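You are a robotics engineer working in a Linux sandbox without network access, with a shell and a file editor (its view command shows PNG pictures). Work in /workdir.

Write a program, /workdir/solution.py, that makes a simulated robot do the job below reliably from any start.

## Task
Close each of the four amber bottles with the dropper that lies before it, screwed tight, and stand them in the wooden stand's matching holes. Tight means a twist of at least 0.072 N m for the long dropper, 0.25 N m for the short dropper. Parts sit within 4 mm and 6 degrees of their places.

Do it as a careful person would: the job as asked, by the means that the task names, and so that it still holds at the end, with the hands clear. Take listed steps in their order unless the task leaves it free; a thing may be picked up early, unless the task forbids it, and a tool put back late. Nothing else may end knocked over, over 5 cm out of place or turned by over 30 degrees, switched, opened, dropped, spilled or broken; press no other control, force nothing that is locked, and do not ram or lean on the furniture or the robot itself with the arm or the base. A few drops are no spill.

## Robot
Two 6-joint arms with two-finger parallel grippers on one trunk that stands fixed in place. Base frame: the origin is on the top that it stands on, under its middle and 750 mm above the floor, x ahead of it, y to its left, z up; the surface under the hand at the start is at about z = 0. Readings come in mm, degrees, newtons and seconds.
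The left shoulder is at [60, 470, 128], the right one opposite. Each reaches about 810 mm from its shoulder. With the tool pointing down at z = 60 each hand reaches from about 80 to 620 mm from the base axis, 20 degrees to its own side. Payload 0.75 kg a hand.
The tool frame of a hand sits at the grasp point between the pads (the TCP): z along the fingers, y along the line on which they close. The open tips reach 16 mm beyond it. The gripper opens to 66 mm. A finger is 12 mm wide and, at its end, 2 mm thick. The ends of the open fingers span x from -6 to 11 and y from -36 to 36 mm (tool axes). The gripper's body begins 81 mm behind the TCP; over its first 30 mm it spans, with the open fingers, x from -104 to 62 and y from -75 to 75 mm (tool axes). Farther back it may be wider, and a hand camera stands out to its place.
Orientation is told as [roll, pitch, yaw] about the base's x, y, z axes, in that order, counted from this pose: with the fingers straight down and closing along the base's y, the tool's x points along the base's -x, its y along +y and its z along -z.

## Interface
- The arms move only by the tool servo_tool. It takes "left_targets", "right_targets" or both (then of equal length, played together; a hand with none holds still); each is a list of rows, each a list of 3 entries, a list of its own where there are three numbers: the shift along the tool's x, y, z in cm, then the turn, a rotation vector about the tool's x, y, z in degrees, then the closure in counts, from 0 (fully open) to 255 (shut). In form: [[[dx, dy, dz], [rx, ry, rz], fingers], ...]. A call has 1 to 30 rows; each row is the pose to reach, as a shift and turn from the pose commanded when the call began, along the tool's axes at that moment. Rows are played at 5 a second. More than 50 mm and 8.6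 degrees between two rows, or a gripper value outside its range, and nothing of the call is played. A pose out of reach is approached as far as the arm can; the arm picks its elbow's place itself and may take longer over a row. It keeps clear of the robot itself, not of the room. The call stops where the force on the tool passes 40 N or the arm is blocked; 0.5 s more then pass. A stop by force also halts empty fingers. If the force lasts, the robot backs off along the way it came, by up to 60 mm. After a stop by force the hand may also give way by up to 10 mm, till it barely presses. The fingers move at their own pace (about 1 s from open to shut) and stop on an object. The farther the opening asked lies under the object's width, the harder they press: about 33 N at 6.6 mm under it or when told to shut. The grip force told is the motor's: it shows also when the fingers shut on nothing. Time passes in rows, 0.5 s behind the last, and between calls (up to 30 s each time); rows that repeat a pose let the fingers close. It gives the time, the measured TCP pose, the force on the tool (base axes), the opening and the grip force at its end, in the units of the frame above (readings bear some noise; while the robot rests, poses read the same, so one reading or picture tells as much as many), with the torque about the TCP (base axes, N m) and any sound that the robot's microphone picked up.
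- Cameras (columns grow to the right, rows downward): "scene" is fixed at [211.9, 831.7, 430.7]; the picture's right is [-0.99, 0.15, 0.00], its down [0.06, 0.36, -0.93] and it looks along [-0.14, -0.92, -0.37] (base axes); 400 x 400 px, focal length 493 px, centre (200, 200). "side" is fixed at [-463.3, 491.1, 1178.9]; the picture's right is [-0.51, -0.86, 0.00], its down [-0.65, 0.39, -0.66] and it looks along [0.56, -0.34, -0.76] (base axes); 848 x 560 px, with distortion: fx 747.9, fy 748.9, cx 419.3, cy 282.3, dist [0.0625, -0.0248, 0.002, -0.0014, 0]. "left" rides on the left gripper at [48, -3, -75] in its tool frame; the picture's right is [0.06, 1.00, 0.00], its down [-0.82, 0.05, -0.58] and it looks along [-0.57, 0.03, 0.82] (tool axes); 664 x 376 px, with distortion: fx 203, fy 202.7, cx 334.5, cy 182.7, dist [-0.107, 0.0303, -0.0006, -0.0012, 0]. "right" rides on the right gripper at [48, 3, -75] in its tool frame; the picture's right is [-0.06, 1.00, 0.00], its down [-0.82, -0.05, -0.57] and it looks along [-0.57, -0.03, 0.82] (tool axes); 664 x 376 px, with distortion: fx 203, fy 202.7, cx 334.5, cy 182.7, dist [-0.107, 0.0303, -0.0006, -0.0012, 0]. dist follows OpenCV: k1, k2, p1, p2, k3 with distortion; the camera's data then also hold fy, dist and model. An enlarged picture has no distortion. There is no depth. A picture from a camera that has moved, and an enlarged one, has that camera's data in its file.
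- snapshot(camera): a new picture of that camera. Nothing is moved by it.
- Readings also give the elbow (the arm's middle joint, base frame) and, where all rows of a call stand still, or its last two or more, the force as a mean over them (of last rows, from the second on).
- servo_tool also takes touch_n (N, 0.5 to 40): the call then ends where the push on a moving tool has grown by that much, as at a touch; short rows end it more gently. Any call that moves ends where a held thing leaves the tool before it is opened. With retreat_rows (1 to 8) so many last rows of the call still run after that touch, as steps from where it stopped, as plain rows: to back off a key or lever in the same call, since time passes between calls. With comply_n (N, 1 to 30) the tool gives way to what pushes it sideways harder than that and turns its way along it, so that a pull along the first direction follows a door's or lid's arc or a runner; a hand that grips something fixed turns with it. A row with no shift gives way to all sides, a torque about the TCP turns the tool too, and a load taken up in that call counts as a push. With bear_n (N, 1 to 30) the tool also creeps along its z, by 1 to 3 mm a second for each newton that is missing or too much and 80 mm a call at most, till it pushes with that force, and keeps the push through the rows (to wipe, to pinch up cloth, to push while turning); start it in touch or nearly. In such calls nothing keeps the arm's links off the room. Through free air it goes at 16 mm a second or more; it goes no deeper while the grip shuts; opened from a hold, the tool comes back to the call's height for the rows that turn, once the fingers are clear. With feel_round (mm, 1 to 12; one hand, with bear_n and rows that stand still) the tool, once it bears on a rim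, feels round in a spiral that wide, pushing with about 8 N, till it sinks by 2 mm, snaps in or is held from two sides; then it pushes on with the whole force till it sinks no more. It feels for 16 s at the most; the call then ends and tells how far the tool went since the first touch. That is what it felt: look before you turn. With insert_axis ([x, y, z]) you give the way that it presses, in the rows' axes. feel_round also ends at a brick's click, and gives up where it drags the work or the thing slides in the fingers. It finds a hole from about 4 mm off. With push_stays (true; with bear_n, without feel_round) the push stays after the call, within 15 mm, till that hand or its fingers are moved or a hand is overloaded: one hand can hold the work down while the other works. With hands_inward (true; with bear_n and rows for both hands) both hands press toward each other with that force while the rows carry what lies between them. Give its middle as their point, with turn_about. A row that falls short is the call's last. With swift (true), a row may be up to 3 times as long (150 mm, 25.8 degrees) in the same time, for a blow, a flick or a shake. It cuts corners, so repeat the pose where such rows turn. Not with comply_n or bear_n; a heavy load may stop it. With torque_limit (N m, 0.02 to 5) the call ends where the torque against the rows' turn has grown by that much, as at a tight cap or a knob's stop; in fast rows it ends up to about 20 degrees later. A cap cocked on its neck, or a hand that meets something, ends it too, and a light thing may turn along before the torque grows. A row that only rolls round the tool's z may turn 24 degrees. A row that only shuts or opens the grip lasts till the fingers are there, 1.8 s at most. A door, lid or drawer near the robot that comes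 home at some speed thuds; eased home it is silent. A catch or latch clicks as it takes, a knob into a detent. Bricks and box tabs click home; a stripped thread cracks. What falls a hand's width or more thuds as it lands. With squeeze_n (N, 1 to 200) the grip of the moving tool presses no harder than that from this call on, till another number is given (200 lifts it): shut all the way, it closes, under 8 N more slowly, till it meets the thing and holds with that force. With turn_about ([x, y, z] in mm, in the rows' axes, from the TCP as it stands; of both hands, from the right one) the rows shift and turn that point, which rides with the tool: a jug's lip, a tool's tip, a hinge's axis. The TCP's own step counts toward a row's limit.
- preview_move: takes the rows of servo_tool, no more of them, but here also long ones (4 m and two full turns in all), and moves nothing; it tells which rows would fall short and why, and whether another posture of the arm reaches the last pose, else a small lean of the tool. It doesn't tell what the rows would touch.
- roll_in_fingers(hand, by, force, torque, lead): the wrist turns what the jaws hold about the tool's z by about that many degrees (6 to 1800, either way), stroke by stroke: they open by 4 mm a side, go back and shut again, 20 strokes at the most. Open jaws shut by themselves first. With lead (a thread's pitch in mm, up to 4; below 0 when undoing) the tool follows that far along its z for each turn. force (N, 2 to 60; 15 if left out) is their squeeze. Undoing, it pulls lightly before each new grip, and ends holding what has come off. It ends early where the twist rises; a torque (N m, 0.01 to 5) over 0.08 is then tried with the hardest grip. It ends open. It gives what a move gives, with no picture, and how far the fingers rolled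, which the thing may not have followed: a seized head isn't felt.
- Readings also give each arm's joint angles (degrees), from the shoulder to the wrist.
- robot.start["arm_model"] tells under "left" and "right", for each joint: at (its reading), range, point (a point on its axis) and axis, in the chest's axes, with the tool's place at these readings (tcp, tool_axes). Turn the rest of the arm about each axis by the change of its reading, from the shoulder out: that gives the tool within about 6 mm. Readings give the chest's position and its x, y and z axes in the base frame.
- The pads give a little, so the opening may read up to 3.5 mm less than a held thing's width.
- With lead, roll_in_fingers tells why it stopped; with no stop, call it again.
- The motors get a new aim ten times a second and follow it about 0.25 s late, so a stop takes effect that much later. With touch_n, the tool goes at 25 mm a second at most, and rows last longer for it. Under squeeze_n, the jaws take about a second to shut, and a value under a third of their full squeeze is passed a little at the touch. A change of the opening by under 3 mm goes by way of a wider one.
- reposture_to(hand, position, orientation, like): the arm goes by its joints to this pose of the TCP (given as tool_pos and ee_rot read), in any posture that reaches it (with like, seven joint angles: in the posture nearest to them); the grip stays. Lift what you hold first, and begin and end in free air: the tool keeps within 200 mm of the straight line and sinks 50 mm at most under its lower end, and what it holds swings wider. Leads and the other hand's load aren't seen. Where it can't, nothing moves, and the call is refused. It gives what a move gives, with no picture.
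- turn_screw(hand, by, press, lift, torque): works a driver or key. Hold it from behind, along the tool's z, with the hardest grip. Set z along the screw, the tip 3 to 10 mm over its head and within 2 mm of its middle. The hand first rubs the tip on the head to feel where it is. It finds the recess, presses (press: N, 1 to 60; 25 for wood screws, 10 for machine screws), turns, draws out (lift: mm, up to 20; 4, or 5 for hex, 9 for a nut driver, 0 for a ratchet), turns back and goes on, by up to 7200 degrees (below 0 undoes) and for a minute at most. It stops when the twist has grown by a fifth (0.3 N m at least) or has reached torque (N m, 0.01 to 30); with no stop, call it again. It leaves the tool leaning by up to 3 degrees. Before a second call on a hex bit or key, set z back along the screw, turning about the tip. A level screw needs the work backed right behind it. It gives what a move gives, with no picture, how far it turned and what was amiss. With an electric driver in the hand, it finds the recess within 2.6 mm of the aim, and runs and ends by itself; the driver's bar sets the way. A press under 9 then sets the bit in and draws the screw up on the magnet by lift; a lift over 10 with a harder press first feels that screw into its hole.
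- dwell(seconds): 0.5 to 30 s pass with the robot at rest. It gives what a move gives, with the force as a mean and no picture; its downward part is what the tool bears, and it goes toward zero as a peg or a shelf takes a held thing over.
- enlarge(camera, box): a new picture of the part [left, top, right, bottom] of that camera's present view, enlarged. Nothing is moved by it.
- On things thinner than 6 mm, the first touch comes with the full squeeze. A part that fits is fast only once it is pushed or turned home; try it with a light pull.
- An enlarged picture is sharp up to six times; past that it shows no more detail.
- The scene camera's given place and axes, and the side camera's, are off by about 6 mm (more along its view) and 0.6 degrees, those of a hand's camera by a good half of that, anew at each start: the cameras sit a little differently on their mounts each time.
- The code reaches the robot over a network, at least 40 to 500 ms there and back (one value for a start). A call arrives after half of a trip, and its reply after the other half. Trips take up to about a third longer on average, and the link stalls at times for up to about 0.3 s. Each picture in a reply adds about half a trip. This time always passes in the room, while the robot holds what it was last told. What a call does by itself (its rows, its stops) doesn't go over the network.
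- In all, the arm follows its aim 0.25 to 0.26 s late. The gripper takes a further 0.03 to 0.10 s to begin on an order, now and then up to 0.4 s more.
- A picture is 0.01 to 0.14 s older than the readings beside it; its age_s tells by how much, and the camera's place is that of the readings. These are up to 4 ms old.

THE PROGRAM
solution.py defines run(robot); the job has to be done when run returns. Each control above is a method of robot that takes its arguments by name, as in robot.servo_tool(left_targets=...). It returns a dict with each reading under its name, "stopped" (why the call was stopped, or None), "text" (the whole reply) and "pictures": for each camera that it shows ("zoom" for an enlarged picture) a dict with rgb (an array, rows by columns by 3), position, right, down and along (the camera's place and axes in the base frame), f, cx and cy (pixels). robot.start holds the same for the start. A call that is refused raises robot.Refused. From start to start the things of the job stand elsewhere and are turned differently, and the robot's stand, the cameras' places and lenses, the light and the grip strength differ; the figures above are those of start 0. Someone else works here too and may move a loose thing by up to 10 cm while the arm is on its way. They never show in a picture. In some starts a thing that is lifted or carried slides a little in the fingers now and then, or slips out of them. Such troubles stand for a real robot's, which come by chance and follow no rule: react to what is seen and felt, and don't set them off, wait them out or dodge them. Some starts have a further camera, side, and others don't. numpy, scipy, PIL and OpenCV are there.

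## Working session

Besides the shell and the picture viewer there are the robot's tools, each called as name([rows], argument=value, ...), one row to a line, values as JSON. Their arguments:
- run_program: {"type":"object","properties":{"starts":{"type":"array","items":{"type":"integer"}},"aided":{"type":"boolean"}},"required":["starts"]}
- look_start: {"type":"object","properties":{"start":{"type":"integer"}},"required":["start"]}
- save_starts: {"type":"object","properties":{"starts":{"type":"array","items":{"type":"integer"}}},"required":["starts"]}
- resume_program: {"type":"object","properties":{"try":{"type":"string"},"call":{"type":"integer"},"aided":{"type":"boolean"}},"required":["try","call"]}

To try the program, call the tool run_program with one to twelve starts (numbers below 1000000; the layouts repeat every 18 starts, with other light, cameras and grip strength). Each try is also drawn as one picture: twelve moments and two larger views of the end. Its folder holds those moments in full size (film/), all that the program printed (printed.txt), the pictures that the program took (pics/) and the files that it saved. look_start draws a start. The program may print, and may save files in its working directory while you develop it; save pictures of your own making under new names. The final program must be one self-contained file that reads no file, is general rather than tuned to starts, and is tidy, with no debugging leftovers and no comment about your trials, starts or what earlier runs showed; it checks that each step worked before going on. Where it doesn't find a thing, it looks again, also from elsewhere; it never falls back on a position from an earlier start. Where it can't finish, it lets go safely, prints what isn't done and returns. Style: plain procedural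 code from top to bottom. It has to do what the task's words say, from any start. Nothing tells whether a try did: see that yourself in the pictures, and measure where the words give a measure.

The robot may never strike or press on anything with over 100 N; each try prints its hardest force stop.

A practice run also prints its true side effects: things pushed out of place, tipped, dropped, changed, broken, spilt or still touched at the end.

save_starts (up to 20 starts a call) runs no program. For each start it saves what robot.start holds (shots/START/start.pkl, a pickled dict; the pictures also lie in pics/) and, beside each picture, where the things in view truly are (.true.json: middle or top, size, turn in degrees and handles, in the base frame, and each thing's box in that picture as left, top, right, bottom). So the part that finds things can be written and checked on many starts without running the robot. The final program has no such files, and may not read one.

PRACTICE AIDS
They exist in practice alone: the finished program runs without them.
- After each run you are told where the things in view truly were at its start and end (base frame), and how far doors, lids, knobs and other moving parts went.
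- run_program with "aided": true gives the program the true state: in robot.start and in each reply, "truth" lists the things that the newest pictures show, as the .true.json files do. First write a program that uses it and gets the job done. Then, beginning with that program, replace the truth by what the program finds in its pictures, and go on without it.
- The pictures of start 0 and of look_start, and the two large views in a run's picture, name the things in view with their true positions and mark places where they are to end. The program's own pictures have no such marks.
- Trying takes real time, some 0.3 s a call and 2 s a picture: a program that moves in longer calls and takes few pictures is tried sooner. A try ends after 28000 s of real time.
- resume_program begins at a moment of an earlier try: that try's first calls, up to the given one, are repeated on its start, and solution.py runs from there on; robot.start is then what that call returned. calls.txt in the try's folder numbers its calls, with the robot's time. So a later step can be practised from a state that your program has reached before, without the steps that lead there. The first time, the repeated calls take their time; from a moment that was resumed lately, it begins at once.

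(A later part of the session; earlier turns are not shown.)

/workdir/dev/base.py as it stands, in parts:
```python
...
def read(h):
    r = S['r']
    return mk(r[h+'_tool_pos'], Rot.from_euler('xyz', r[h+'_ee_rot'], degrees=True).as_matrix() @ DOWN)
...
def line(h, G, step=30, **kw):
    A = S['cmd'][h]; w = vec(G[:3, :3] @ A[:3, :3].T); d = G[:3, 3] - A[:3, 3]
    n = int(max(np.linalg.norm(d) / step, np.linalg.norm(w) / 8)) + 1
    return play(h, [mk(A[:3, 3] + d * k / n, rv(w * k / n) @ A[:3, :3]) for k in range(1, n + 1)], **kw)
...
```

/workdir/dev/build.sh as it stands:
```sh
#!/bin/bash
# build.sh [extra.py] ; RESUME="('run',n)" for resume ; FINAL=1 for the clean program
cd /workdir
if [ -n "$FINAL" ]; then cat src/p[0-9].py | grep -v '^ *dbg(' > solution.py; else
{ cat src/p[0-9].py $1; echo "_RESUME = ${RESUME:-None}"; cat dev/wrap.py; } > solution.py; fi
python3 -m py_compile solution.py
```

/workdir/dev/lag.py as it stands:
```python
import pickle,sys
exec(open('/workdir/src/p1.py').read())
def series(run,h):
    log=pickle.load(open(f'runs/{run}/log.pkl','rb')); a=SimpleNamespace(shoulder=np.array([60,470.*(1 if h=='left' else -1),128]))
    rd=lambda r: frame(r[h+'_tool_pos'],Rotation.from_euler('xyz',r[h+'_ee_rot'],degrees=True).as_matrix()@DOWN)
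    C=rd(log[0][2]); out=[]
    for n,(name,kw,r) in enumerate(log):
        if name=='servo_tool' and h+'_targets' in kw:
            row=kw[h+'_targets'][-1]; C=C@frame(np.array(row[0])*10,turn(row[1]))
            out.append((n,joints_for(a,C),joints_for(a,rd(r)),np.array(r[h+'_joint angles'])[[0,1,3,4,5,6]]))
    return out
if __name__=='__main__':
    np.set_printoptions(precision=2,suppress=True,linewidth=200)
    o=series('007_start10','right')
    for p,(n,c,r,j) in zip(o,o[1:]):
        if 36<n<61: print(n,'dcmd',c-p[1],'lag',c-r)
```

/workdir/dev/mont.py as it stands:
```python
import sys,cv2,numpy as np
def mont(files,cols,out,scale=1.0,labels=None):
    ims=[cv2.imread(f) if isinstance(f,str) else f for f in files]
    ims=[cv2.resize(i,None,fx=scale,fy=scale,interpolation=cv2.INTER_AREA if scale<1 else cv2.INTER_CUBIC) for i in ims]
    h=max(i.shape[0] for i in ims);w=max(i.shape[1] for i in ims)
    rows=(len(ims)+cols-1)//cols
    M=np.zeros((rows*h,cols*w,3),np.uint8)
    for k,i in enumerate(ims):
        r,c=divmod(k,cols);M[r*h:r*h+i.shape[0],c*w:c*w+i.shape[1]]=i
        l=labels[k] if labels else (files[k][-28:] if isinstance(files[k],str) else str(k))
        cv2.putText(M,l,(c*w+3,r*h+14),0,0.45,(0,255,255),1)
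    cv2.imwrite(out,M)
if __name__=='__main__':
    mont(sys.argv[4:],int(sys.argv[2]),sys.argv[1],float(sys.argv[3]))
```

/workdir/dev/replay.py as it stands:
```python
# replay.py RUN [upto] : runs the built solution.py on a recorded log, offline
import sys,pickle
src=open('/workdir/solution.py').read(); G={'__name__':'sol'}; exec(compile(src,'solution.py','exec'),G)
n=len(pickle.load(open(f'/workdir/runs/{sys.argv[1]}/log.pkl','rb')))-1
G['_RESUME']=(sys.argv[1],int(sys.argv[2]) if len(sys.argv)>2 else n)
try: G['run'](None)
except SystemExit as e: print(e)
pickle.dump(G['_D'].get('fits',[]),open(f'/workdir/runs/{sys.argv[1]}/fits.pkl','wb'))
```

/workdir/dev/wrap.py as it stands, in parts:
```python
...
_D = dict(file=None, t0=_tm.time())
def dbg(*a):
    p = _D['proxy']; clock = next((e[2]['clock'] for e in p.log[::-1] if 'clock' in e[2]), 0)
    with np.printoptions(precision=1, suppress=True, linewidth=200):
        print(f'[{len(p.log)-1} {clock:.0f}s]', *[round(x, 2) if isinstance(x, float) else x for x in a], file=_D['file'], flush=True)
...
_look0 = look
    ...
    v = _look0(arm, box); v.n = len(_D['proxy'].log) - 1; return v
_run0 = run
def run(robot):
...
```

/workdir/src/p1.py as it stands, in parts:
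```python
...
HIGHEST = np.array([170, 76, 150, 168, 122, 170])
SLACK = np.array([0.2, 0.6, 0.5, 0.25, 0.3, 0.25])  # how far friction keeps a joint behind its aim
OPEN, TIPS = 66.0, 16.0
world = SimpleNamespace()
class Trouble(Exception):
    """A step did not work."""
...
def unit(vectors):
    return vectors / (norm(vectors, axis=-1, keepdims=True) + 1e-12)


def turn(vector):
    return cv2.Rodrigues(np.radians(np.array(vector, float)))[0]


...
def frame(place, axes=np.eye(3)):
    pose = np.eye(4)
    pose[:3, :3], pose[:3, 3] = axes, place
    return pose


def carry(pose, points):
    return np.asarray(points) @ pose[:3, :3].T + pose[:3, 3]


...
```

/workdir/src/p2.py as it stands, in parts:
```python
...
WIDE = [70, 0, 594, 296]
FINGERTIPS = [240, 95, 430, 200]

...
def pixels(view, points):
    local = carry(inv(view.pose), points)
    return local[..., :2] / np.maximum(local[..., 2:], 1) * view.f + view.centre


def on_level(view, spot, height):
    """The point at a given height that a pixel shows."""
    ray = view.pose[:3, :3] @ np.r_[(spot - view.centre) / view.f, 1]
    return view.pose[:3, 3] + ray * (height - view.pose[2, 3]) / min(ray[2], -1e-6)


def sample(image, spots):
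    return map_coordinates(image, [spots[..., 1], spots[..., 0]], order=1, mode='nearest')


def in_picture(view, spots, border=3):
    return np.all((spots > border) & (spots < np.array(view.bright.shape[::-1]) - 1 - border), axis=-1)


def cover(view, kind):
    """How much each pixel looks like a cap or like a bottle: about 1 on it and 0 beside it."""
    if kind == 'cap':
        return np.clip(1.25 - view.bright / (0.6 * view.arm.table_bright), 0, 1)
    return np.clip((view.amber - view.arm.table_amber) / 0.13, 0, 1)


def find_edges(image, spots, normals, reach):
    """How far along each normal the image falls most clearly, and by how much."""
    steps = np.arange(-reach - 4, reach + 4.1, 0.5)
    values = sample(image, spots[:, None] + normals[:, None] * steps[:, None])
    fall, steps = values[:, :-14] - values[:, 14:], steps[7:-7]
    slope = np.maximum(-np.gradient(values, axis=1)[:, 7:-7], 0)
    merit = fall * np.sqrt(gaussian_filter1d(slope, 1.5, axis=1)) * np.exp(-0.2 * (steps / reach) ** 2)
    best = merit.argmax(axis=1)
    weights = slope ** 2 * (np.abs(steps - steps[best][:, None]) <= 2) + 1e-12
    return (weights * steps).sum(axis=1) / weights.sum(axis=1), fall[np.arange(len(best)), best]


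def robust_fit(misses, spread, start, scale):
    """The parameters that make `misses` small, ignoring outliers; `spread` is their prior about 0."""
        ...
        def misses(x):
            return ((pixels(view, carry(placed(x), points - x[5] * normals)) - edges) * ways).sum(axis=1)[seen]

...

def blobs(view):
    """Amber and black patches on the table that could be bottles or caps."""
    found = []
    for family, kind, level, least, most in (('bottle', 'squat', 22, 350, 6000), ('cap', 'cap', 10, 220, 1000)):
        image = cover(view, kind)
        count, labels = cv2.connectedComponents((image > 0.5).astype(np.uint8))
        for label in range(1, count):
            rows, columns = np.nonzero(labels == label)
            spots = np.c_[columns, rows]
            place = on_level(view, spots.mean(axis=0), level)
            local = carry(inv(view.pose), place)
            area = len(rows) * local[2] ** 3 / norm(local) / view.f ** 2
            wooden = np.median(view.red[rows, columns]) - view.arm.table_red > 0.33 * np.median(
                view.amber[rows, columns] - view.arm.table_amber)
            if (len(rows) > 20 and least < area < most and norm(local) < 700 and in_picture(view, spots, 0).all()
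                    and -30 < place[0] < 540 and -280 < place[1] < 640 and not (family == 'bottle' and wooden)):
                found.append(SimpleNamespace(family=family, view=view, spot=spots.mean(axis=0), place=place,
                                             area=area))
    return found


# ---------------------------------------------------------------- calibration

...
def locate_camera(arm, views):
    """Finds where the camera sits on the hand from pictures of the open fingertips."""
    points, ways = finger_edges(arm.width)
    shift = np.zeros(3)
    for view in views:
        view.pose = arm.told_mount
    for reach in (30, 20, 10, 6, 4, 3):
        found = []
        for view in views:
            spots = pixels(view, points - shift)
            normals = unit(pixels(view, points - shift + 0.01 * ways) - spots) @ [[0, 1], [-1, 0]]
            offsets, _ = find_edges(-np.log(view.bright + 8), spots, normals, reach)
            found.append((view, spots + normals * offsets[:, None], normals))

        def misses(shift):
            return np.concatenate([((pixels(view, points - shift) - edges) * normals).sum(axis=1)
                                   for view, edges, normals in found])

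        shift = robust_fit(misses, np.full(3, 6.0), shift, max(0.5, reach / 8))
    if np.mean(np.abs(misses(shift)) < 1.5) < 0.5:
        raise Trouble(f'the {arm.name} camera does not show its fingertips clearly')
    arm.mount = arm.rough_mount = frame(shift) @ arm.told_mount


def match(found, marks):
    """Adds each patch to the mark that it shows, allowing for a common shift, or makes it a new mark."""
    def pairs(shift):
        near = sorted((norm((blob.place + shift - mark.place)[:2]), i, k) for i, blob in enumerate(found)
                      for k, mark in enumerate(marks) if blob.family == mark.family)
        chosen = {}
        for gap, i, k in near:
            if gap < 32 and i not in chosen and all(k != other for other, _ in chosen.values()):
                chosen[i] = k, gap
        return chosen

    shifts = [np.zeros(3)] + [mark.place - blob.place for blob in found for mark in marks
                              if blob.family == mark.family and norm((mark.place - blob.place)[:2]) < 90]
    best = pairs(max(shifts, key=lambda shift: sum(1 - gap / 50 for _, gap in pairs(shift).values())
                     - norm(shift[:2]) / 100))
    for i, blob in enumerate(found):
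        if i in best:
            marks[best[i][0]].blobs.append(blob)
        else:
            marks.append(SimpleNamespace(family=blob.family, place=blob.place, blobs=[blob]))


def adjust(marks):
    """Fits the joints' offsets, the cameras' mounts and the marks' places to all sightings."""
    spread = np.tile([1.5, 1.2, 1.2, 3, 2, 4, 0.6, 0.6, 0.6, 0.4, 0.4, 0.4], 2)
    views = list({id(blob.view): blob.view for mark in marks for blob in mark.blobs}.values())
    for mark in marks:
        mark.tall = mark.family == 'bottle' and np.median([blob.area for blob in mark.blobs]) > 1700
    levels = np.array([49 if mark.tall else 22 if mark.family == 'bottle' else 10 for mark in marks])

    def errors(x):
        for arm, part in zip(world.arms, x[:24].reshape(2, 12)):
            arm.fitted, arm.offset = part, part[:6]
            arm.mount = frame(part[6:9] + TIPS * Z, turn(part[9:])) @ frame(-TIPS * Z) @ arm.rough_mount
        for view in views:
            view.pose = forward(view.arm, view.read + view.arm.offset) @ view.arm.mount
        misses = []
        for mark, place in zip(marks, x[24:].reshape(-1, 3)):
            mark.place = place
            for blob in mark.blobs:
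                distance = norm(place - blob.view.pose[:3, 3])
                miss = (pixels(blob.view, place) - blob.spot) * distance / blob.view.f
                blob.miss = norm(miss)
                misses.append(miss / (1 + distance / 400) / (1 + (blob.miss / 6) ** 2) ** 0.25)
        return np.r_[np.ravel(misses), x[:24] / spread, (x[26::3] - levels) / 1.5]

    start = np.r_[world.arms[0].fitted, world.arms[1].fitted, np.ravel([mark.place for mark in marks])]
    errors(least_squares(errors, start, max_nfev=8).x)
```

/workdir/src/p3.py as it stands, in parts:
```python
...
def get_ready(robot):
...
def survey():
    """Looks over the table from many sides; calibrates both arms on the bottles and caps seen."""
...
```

View /workdir/pics/m1.png

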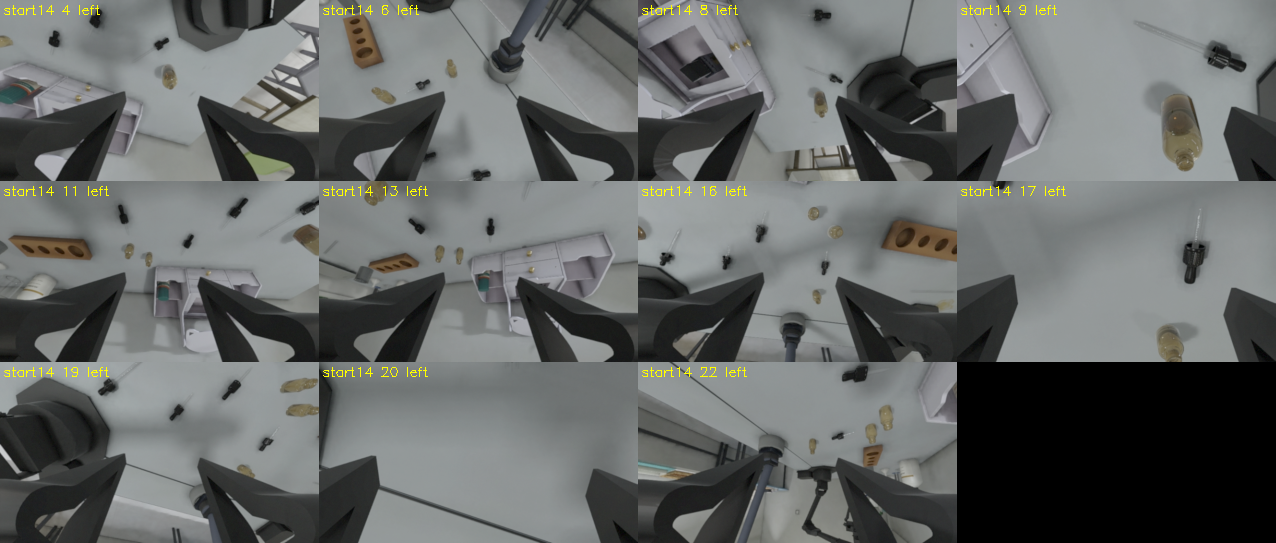

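```bash
cd /workdir; cat > dev/lag2.py <<'E'
exec(open('/workdir/dev/lag.py').read().split("if __name__")[0])
np.set_printoptions(precision=2,suppress=True,linewidth=200)
for s in(3,7,10,14,17):
    o=series(f'007_start{s}','right'); D=[[] for _ in range(6)]
    for a,b,c in zip(o,o[1:],o[2:]):
        d0,d1=b[1]-a[1],c[1]-b[1]
        if abs(d1).max()<2.5:
            for j in range(6):
                if d0[j]*d1[j]<0 and abs(c[2][j]-b[2][j])>.1: D[j].append((d1[j]-(c[2][j]-b[2][j]))*np.sign(d1[j])/2)
    print(s,np.array([np.mean(d) if d else np.nan for d in D]),np.array([np.std(d) if d else np.nan for d in D]),'noise',np.std([r-j for _,_,r,j in o],0))
E
python3 dev/lag2.py; cat > dev/t2.py <<'E'


def run(robot):
    get_ready(robot)
    try: survey()
    except Trouble as e:
        print(e); return
    T = [t for e in robot.log for t in e[2].get('truth') or [] if 'dropper bottle' in t['name'] or 'stand' in t['name']]
    T = {tuple(t['centre']): t['name'] for t in T}
    for c, name in T.items():
        out = []
        for arm in world.arms:
            for v in arm.views:
                u = pixels(v, np.array(c))
                if in_picture(v, u, 10) and u[1] < 170:
                    r = int(9 * v.f / norm(c - v.pose[:3, 3])); x, y = u.round().astype(int); w = np.s_[max(y - r, 0):y + r + 1, max(x - r, 0):x + r + 1]
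                    out.append((np.median(v.amber[w]) - arm.table_amber, np.median(v.red[w]) - arm.table_red, np.median(v.bright[w]) / arm.table_bright))
        print(name[:6], ' '.join('%.0f/%.0f/%.0f' % (100 * a, 100 * b, 100 * c) for a, b, c in out[:11]))
E
dev/build.sh dev/t2.py; for s in 14 10 3; do python3 dev/replay.py 007_start$s; done
```

```text
3 [0.16 0.57 0.33 0.16 0.08 0.2 ] [0.05 0.03 0.06 0.04 0.1  0.1 ] noise [0.05 0.04 0.06 0.04 0.07 0.06]
7 [0.03 0.36 0.41 0.11 0.09 0.13] [0.09 0.26 0.08 0.1  0.11 0.11] noise [0.05 0.04 0.06 0.05 0.05 0.06]
10 [0.11 0.6  0.36 0.13 0.12 0.17] [0.06 0.07 0.11 0.08 0.07 0.09] noise [0.04 0.04 0.05 0.04 0.05 0.04]
14 [0.07 0.49 0.39 0.13 0.15 0.19] [0.07 0.05 0.12 0.08 0.07 0.04] noise [0.04 0.04 0.06 0.06 0.06 0.06]
17 [0.09 0.49 0.34 0.09 0.12 0.09] [0.06 0.08 0.12 0.11 0.14 0.08] noise [0.04 0.03 0.05 0.05 0.04 0.04]
large  16/7/43 17/5/56
slim d 16/5/52 17/5/56 14/5/62 19/6/61 17/6/78 14/5/51 17/6/51
squat  17/6/52 18/6/54 16/5/62 18/6/62 18/6/72 18/6/49 17/6/50 15/5/50 17/6/57 18/6/50
squat  18/6/63 19/6/53 18/6/49
wooden 29/16/21 29/16/11 27/16/12 29/17/39 29/16/42
large  21/7/87 18/6/44 20/7/41 18/6/42
slim d 18/6/50 18/6/45 18/6/80 19/6/81 18/6/54 18/6/54 18/6/48 17/6/58
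squat  19/6/68 19/6/88 17/5/60 20/6/81 20/6/93 19/7/54 18/6/51 17/6/50 18/6/50 18/6/52
squat  19/6/85 20/6/82 20/6/103 18/6/54 18/6/46
wooden 29/17/22 32/17/24 30/17/17 29/16/48 29/15/54
large  16/5/62 15/5/68 17/5/59
slim d 17/5/86 15/5/76 16/5/60 16/5/73 18/6/48 17/5/52 16/5/53 17/5/56 14/5/63
squat  16/5/89 17/5/58 17/5/77 15/5/50 18/6/74 18/6/86 17/5/53 18/5/51 17/5/57 17/5/55 17/5/54
squat  18/6/67 18/6/83 16/5/63 18/6/78 17/5/77 16/5/56 17/5/60 16/5/61 17/5/56 17/5/56
wooden 27/14/54 28/14/56
```

```bash
cd /workdir; python3 - <<'E'
s=open('/workdir/src/p1.py').read()
s=s.replace("[0.2, 0.6, 0.5, 0.25, 0.3, 0.25]","[0.1, 0.5, 0.35, 0.11, 0.11, 0.14]")
open('/workdir/src/p1.py','w').write(s)
s=open('/workdir/src/p2.py').read()
s=s.replace("> 0.33 * np.median(","> 0.44 * np.median(")
s=s.replace('''    if kind == 'cap':
        return np.clip(1.25 - view.bright / (0.6 * view.arm.table_bright), 0, 1)
    return np.clip((view.amber - view.arm.table_amber) / 0.13, 0, 1)''','''    tint = view.amber - view.arm.table_amber
    if kind == 'cap':
        return np.clip(1.25 - view.bright / (0.6 * view.arm.table_bright), 0, 1) * np.clip(2.5 - tint / 0.06, 0, 1)
    return np.clip(tint / 0.13, 0, 1) * np.clip(view.bright / (0.15 * view.arm.table_bright) - 1, 0, 1)''')
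s=s.replace("    if np.mean(np.abs(misses(shift)) < 1.5) < 0.5:","    dbg('fingers', shift, np.mean(np.abs(misses(shift)) < 1.5))\n    if np.mean(np.abs(misses(shift)) < 1.5) < 0.5:")
open('/workdir/src/p2.py','w').write(s)
E
dev/build.sh dev/t1.py; for s in 1 14 10 7 17; do python3 dev/replay.py 007_start$s | grep -v "^  \|^Trace\|^$" | cut -d']' -f2- | awk '!($2==1)' | cut -c1-110; done;  python3 dev/show.py 007_start1 9,17,20 3 0.6
```

```text
 fingers [-1.5  1.2 -5.7] 0.42
 Traceback (most recent call last):
sol.Trouble: the left camera does not show its fingertips clearly
sol.Trouble: the left camera does not show its fingertips clearly
 fingers [ 1.6 -2.5  1.3] 0.84
 fingers [-0.4 -0.9  2.1] 0.91
 left [-2.1 -0.1 -0.   4.5 -1.5 -0.4  0.5 -0.2  0.1  0.3  0.7 -0. ] [ 1.6 -2.5  1.3] 97.56472 -1.8994391 -1.73
 right [-1.4  0.5 -0.1  2.2  1.6  2.3  0.4  0.3  0.3 -0.   0.4  0. ] [-0.4 -0.9  2.1] 94.3633 -0.9114773 -1.40
 bottle 8 [361.7   0.8  26.3] slim dropper bottle [ 0.7 -1.2] miss [0.8 1.2 4.8 0.7 2.3 2.3 1.2 0.1] 979
 bottle 9 [333.9 -59.6  24.8] squat dropper bottle [-1.1 -0.6] miss [ 1.7  0.7  0.9  1.2  1.8  1.   0.9  1.  2
 bottle 8 [145.9 -56.4  24.1] squat dropper bottle [-2.1  3.6] miss [0.5 0.8 0.4 2.4 2.8 0.5 1.3 2.2] 1045
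 cap 11 [304.3 123.3   7.4] short dropper [-0.3 -1. ] miss [1.2 0.5 3.  0.2 1.1 1.1 1.7 1.3 1.3 0.9 3. ] 725
 cap 11 [214.  224.1   7.3] short dropper [-0.3  3. ] miss [3.9 1.8 0.9 3.  2.1 2.4 0.7 2.  1.1 1.9 1.8] 774
 cap 12 [240.3 -62.7   6. ] short dropper [-2.9 -1.3] miss [1.5 2.3 2.9 4.1 1.  1.6 1.2 2.  1.1 1.2 1.6 0.7] 7
 cap 5 [200.1 389.1  10.1] long dropper [3.8 4.9] miss [0.9 1.  1.4 0.8 2.3] 649
 bottle 2 [265.4 446.4  49.4] large dropper bottle [9.4 6.4] miss [3.4 3.9] 2603
 bottle 2 [450.9 215.3  22.7] short dropper [146.4  91. ] miss [42.3  2.1] 351
 fingers [-4.4 -2.1  3.6] 0.93
 fingers [ 3.7  0.4 -6.6] 0.93
 left [-2.4  0.7 -0.4  4.9 -0.6 -4.9  0.1 -0.1  0.3 -0.1  0.6 -0. ] [-4.4 -2.1  3.6] 97.790085 -4.8187504 -2.7
 right [-1.  -0.1  0.2  2.4  1.4  2.   0.9 -0.3  0.1  0.3  0.7  0. ] [ 3.7  0.4 -6.6] 90.741 -2.3607922 -1.196
 bottle 10 [215.2 177.1  26. ] slim dropper bottle [-0.8  2.1] miss [2.4 3.1 0.3 1.8 3.  2.1 2.3 3.7 1.8 3. ] 
 bottle 10 [261.9   3.8  24.7] squat dropper bottle [-3.1  0.8] miss [0.3 0.2 1.4 1.2 0.4 0.8 1.4 1.3 3.  2.4]
 bottle 6 [400.4  14.8  23.4] squat dropper bottle [-2.6 -0.2] miss [0.5 0.6 0.4 1.5 0.7 0.3] 1164
 bottle 2 [508.3 216.7  22.8] short dropper [133.8  56.5] miss [45.8  1.2] 368
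 cap 10 [340.2  50.9   8.1] short dropper [-3.8 -2.6] miss [1.2 0.8 1.  2.3 2.5 3.2 2.  1.6 1.  2.3] 602
 cap 10 [319.3 283.5   7. ] short dropper [-2.   0.7] miss [1.3 1.1 2.2 1.9 1.2 3.5 2.4 0.4 1.6 0.8] 641
 cap 8 [372.  159.6   7.6] short dropper [-2.5 -0.5] miss [0.9 0.2 3.  1.6 0.9 1.3 1.2 2.2] 597
 bottle 5 [127.   76.3  49.8] large dropper bottle [-5.   4.3] miss [ 1.2  0.7  1.7  3.8 23.2] 3881
 bottle 2 [126.8  71.5  48.6] large dropper bottle [-5.2 -0.5] miss [0.8 1.2] 4150
 cap 2 [35.9 -2.2 10.1] large dropper bottle [-96.1 -74.2] miss [2.1 3. ] 683
 cap 5 [145.2 243.2   9.2] long dropper [-3.9  2. ] miss [1.5 1.2 0.7 1.1 0.3] 601
 fingers [ 2.8 -0.7 -5. ] 0.87
 fingers [-1.4  0.2 -6.1] 0.67
 left [ 0.2 -0.6  0.3 -1.1 -0.2 -0.1  0.4 -0.6  0.3  0.2  0.1 -0. ] [ 2.8 -0.7 -5. ] 95.09729 1.8929636 1.0173
 right [ 0.5 -0.1 -0.  -1.8  0.9 -1.4 -0.3 -0.8  0.5  0.7  0.1 -0. ] [-1.4  0.2 -6.1] 93.36545 1.7273556 0.607
 bottle 4 [163.1 202.3  50.3] large dropper bottle [-2.9  0.3] miss [ 4.7 11.8  4.5  5. ] 2547
 bottle 12 [192.9   3.8  24.8] squat dropper bottle [-2.1 -2.2] miss [1.4 1.4 0.9 0.9 1.3 0.4 1.5 3.9 1.1 0.8 
 bottle 4 [237.1 420.1  23.5] slim dropper bottle [0.1 2.1] miss [1.9 1.  3.2 3.5] 916
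 bottle 6 [420.1 272.1  23.2] squat dropper bottle [ 1.1 -0.9] miss [12.   2.2  1.5  2.2  3.  13.4] 1078
 cap 6 [196.  312.9   9.6] long dropper [-3.1 -1.4] miss [0.9 1.  0.3 0.9 0.2 2.3] 610
 cap 11 [286.5   1.4   8.9] short dropper [-2.3 -5.8] miss [1.3 2.1 2.  1.6 2.  1.4 0.8 1.  1.2 4.5 7.1] 696
 cap 10 [312.6 171.7   8.8] short dropper [-2.  -2.1] miss [1.2 0.7 0.8 2.2 0.3 2.9 1.4 2.  0.5 1.3] 723
 cap 10 [307.2 253.2   8.5] short dropper [-2.2 -1.2] miss [1.7 0.8 0.4 1.1 0.2 3.8 1.3 2.9 0.7 2.1] 698
 cap 2 [42.  -7.   9.8] squat dropper bottle [-153.  -13.] miss [1.3 1.1] 643
 fingers [-4.5 -0.2  0.3] 0.59
 fingers [-4.2 -1.8  1.5] 0.86
 left [-1.3 -0.1  0.1  3.1  0.3 -0.   0.1 -0.2  0.4  0.3  0.3 -0. ] [-4.5 -0.2  0.3] 87.406624 -1.5257993 -1.6
 right [ 0.4 -0.  -0.  -0.9  1.1  2.4  0.4  0.2  0.6 -0.   0.1  0. ] [-4.2 -1.8  1.5] 94.38458 -2.7905064 -2.1
 bottle 10 [308.1 -41.9  25.4] squat dropper bottle [-2.9 -0.9] miss [ 3.1  1.4  1.5 19.   1.5  1.9  0.4  1.4 
 bottle 11 [204.8 221.7  25.9] slim dropper bottle [-2.2  1.7] miss [ 2.4  1.9  3.3  2.5  2.3 11.3  6.3  1.6  
 cap 10 [292.9 210.4   7.7] short dropper [-4.9  1.1] miss [0.8 1.6 0.6 2.3 0.9 1.4 1.7 2.7 0.2 1.8] 714
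 cap 7 [259.2 382.7   9.5] long dropper [-2.7  2.1] miss [3.  0.1 1.5 0.3 1.7 1.  1.2] 560
 cap 10 [248.6  45.2   7.7] short dropper [-4.8  0.9] miss [2.2 1.6 0.6 0.6 1.4 1.2 2.2 1.3 1.5 1.6] 716
 cap 6 [143.4  52.8   7.7] short dropper [-5.8 -0.5] miss [1.3 2.8 0.8 1.1 0.7 4.7] 669
 bottle 3 [421.6 427.6  49.2] large dropper bottle [0.6 2.6] miss [0.1 0.4 0.4] 3766
 bottle 5 [ 82.  -45.7  23.5] squat dropper bottle [-6.   0.3] miss [0.5 1.3 2.3 2.4 0.6] 1227
```

View /workdir/pics/m1.png

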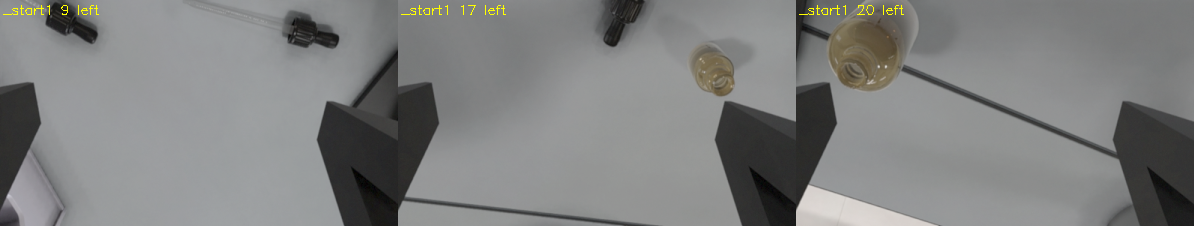

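```bash
cd /workdir; python3 dev/show.py 007_start10 49-79,007_start17:60-79 4 0.5; cp pics/m1.png pics/m2.png;  python3 dev/show.py 007_start10 49-56,007_start7:61,007_start14:61 2 0.8
```

```text
(no output)
```

View /workdir/pics/m2.png

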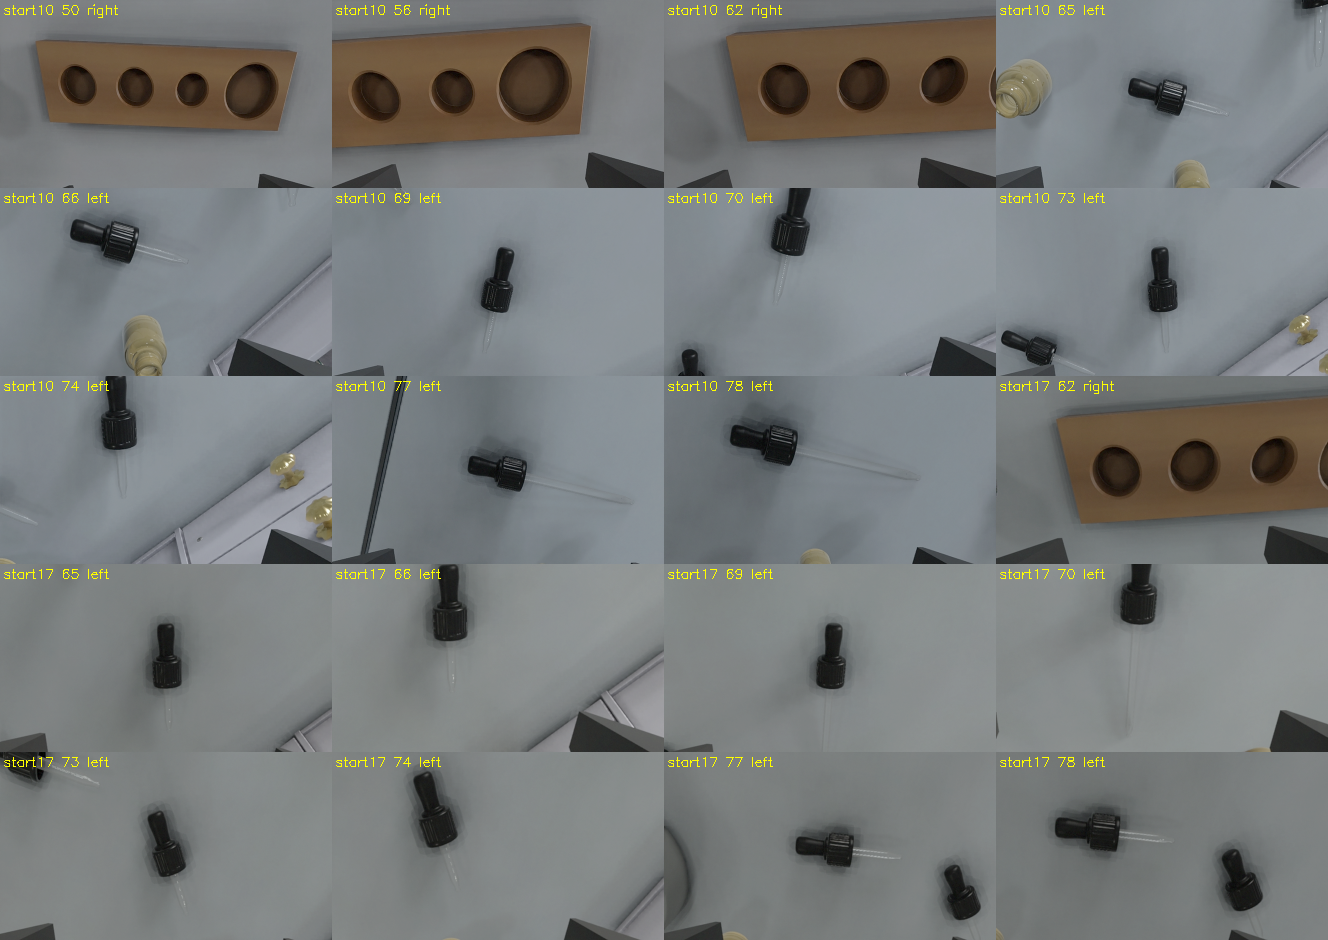

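```bash
cd /workdir; python3 - <<'E'
s=open('/workdir/src/p2.py').read()
s=s.replace("FINGERTIPS = [240, 95, 430, 200]","FINGERTIPS = [215, 85, 455, 220]")
a=s.index("def blobs(view):"); b=s.index("# ---------------------------------------------------------------- calibration")
s=s[:a]+'''def blobs(view):
    """Amber and black patches on the table that could be bottles or caps."""
    found = []
    for kind in ('squat', 'cap'):
        count, labels = cv2.connectedComponents((cover(view, kind) > 0.5).astype(np.uint8))
        for label in range(1, count):
            rows, columns = np.nonzero(labels == label)
            spots = np.c_[columns, rows]
            local = carry(inv(view.pose), on_level(view, spots.mean(axis=0), 20))
            area = len(rows) * local[2] ** 3 / norm(local) / view.f ** 2
            family = 'cap' if kind == 'cap' else 'large' if area > 1750 else 'small'
            level, least, most = PATCHES[family]
            place = on_level(view, spots.mean(axis=0), level)
            if (len(rows) > 20 and least < area < most and norm(local) < 700 and in_picture(view, spots, 0).all()
                    and -30 < place[0] < 540 and -280 < place[1] < 640
                    and (kind == 'cap' or np.mean(wooden(view)[rows, columns]) < 0.5)):
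                found.append(SimpleNamespace(family=family, view=view, spot=spots.mean(axis=0), place=place))
    return found


'''+s[b:]
s=s.replace('''def find_edges(''','''def wooden(view):
    """Which pixels are redder than amber glass."""
    tint = view.amber - view.arm.table_amber
    return (tint > 0.08) & (view.red - view.arm.table_red > 0.44 * tint)


def find_edges(''')
s=s.replace('''FINGERTIPS = [215, 85, 455, 220]
''','''FINGERTIPS = [215, 85, 455, 220]
# How a thing shows from afar: the height of its patch's middle, and the patch's least and greatest area.
PATCHES = {'cap': (8, 300, 1050), 'small': (25, 420, 1750), 'large': (55, 1750, 6500)}
''')
a=s.index("    for mark in marks:\n        mark.tall"); b=s.index("    def errors(x):")
s=s[:a]+"    levels = np.array([PATCHES[mark.family][0] for mark in marks])\n\n"+s[b:]
s=s.replace("                blob.miss = norm(miss)\n                misses.append(miss / (1 + distance / 400) / (1 + (blob.miss / 6) ** 2) ** 0.25)",
"""                miss /= (1 + distance / 400) * (4 if mark.family == 'large' else 1)
                misses.append(miss / (1 + miss @ miss / 6) ** 0.35)""")
a=s.index("    shift = np.zeros(3)\n    for view in views:"); b=s.index("def match(found")
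s=s[:a]+'''
    def mount(x):
        return frame(x[:3] + TIPS * Z, turn(x[3:])) @ frame(-TIPS * Z)

    x = np.zeros(6)
    for view in views:
        view.pose = arm.told_mount
    for reach in (30, 20, 12, 8, 5, 3):
        found = []
        for view in views:
            spots = pixels(view, carry(inv(mount(x)), points))
            normals = unit(pixels(view, carry(inv(mount(x)), points + 0.01 * ways)) - spots) @ [[0, 1], [-1, 0]]
            offsets, falls = find_edges(-np.log(view.bright + 8), spots, normals, reach)
            seen = (falls > 0.15) & in_picture(view, spots)
            found.append((view, spots + normals * offsets[:, None], normals, seen))

        def misses(x):
            return np.concatenate([((pixels(view, carry(inv(mount(x)), points)) - edges) * normals).sum(axis=1)[seen]
                                   for view, edges, normals, seen in found])

        x = robust_fit(misses, np.array([6, 6, 6, 0.4, 0.4, 0.4]), x, max(0.5, reach / 8))
    dbg('fingers', x, np.sum(np.abs(misses(x)) < 1.5) / len(points) / len(views))
    if np.sum(np.abs(misses(x)) < 1.5) < 0.4 * len(points) * len(views):
        raise Trouble(f'the {arm.name} camera does not show its fingertips clearly')
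    arm.mount = arm.rough_mount = mount(x) @ arm.told_mount


'''+s[b:]
open('/workdir/src/p2.py','w').write(s)
s=open('/workdir/dev/wrap.py').read()
s=s.replace("_run0 = run","""def view_of(n):
    p = _D['proxy']; name, kw, r = p.old[n]; pic = dict(r['pictures']['zoom']); pic['rgb'] = cv2.imdecode(pic['rgb'], 1)
    keep = world.robot; world.robot = SimpleNamespace(enlarge=lambda **k: dict(pictures=dict(zoom=pic)))
    v = _look0(world.arms[kw['camera'] == 'right'], kw['box']); world.robot = keep; v.n = n; v.rgb = pic['rgb']; return v
def all_truth(word):
    p = _D['proxy']; return list({tuple(t['centre']): t for e in (p.old or p.log) for t in e[2].get('truth') or [] if word in t['name']}.values())
_run0 = run""")
open('/workdir/dev/wrap.py','w').write(s)
E
cat > dev/t2.py <<'E'


def run(robot):
    get_ready(robot); marks = survey()
    print([(m.family[0], len(m.blobs)) for m in marks], world.arms[0].fitted[9:].round(1), world.arms[1].fitted[9:].round(1))
    st = np.array(all_truth('stand')[0]['centre']); ims = []
    for n in (50, 56, 62):
        v = view_of(n); g = np.mgrid[-40:40:1 / 6, -115:115:1 / 6]
        u = pixels(v, np.stack([g[0] + st[0], g[1] + st[1], 24 + 0 * g[0]], -1))
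        im = np.ascontiguousarray((255 * np.clip(sample(v.bright, u) / 70, 0, 1) ** .8).astype('uint8'))
        for y in range(-110, 111, 10): cv2.line(im, ((y + 115) * 6, 0), ((y + 115) * 6, 25), 0); cv2.putText(im, str(y), ((y + 115) * 6 - 12, 38), 0, .4, 0)
        ims.append(im)
    cv2.imwrite('/workdir/pics/m1.png', np.vstack(ims)[:, :])
E
dev/build.sh dev/t2.py; for s in 1 17 10; do python3 dev/replay.py 007_start$s; done
```

```text
[23 42s] fingers [-7.   4.5  3.  -0.  -0.1 -0.2] 0.84
end of replay
[23 40s] fingers [-4.6 -0.3  0.1  0.6 -0.  -0.2] 0.85
[44 74s] fingers [-4.2 -1.8  1.5 -0.  -0.2 -0.2] 0.8
[('s', 9), ('s', 10), ('s', 6), ('c', 10), ('c', 7), ('c', 10), ('c', 6), ('l', 1), ('l', 3), ('c', 1), ('c', 1), ('s', 1)] [-0.3  0.3  0. ] [0.  0.4 0. ]
[23 38s] fingers [-4.4 -2.1  3.6  0.3 -0.1  0.2] 0.88
[44 72s] fingers [ 3.8  0.4 -6.6 -0.1  0.1  0.1] 0.86
[('s', 10), ('s', 10), ('s', 6), ('c', 10), ('c', 10), ('c', 8), ('l', 7), ('c', 2), ('c', 5), ('c', 1)] [-0.4  0.7 -0.1] [0.4 0.7 0. ]
```

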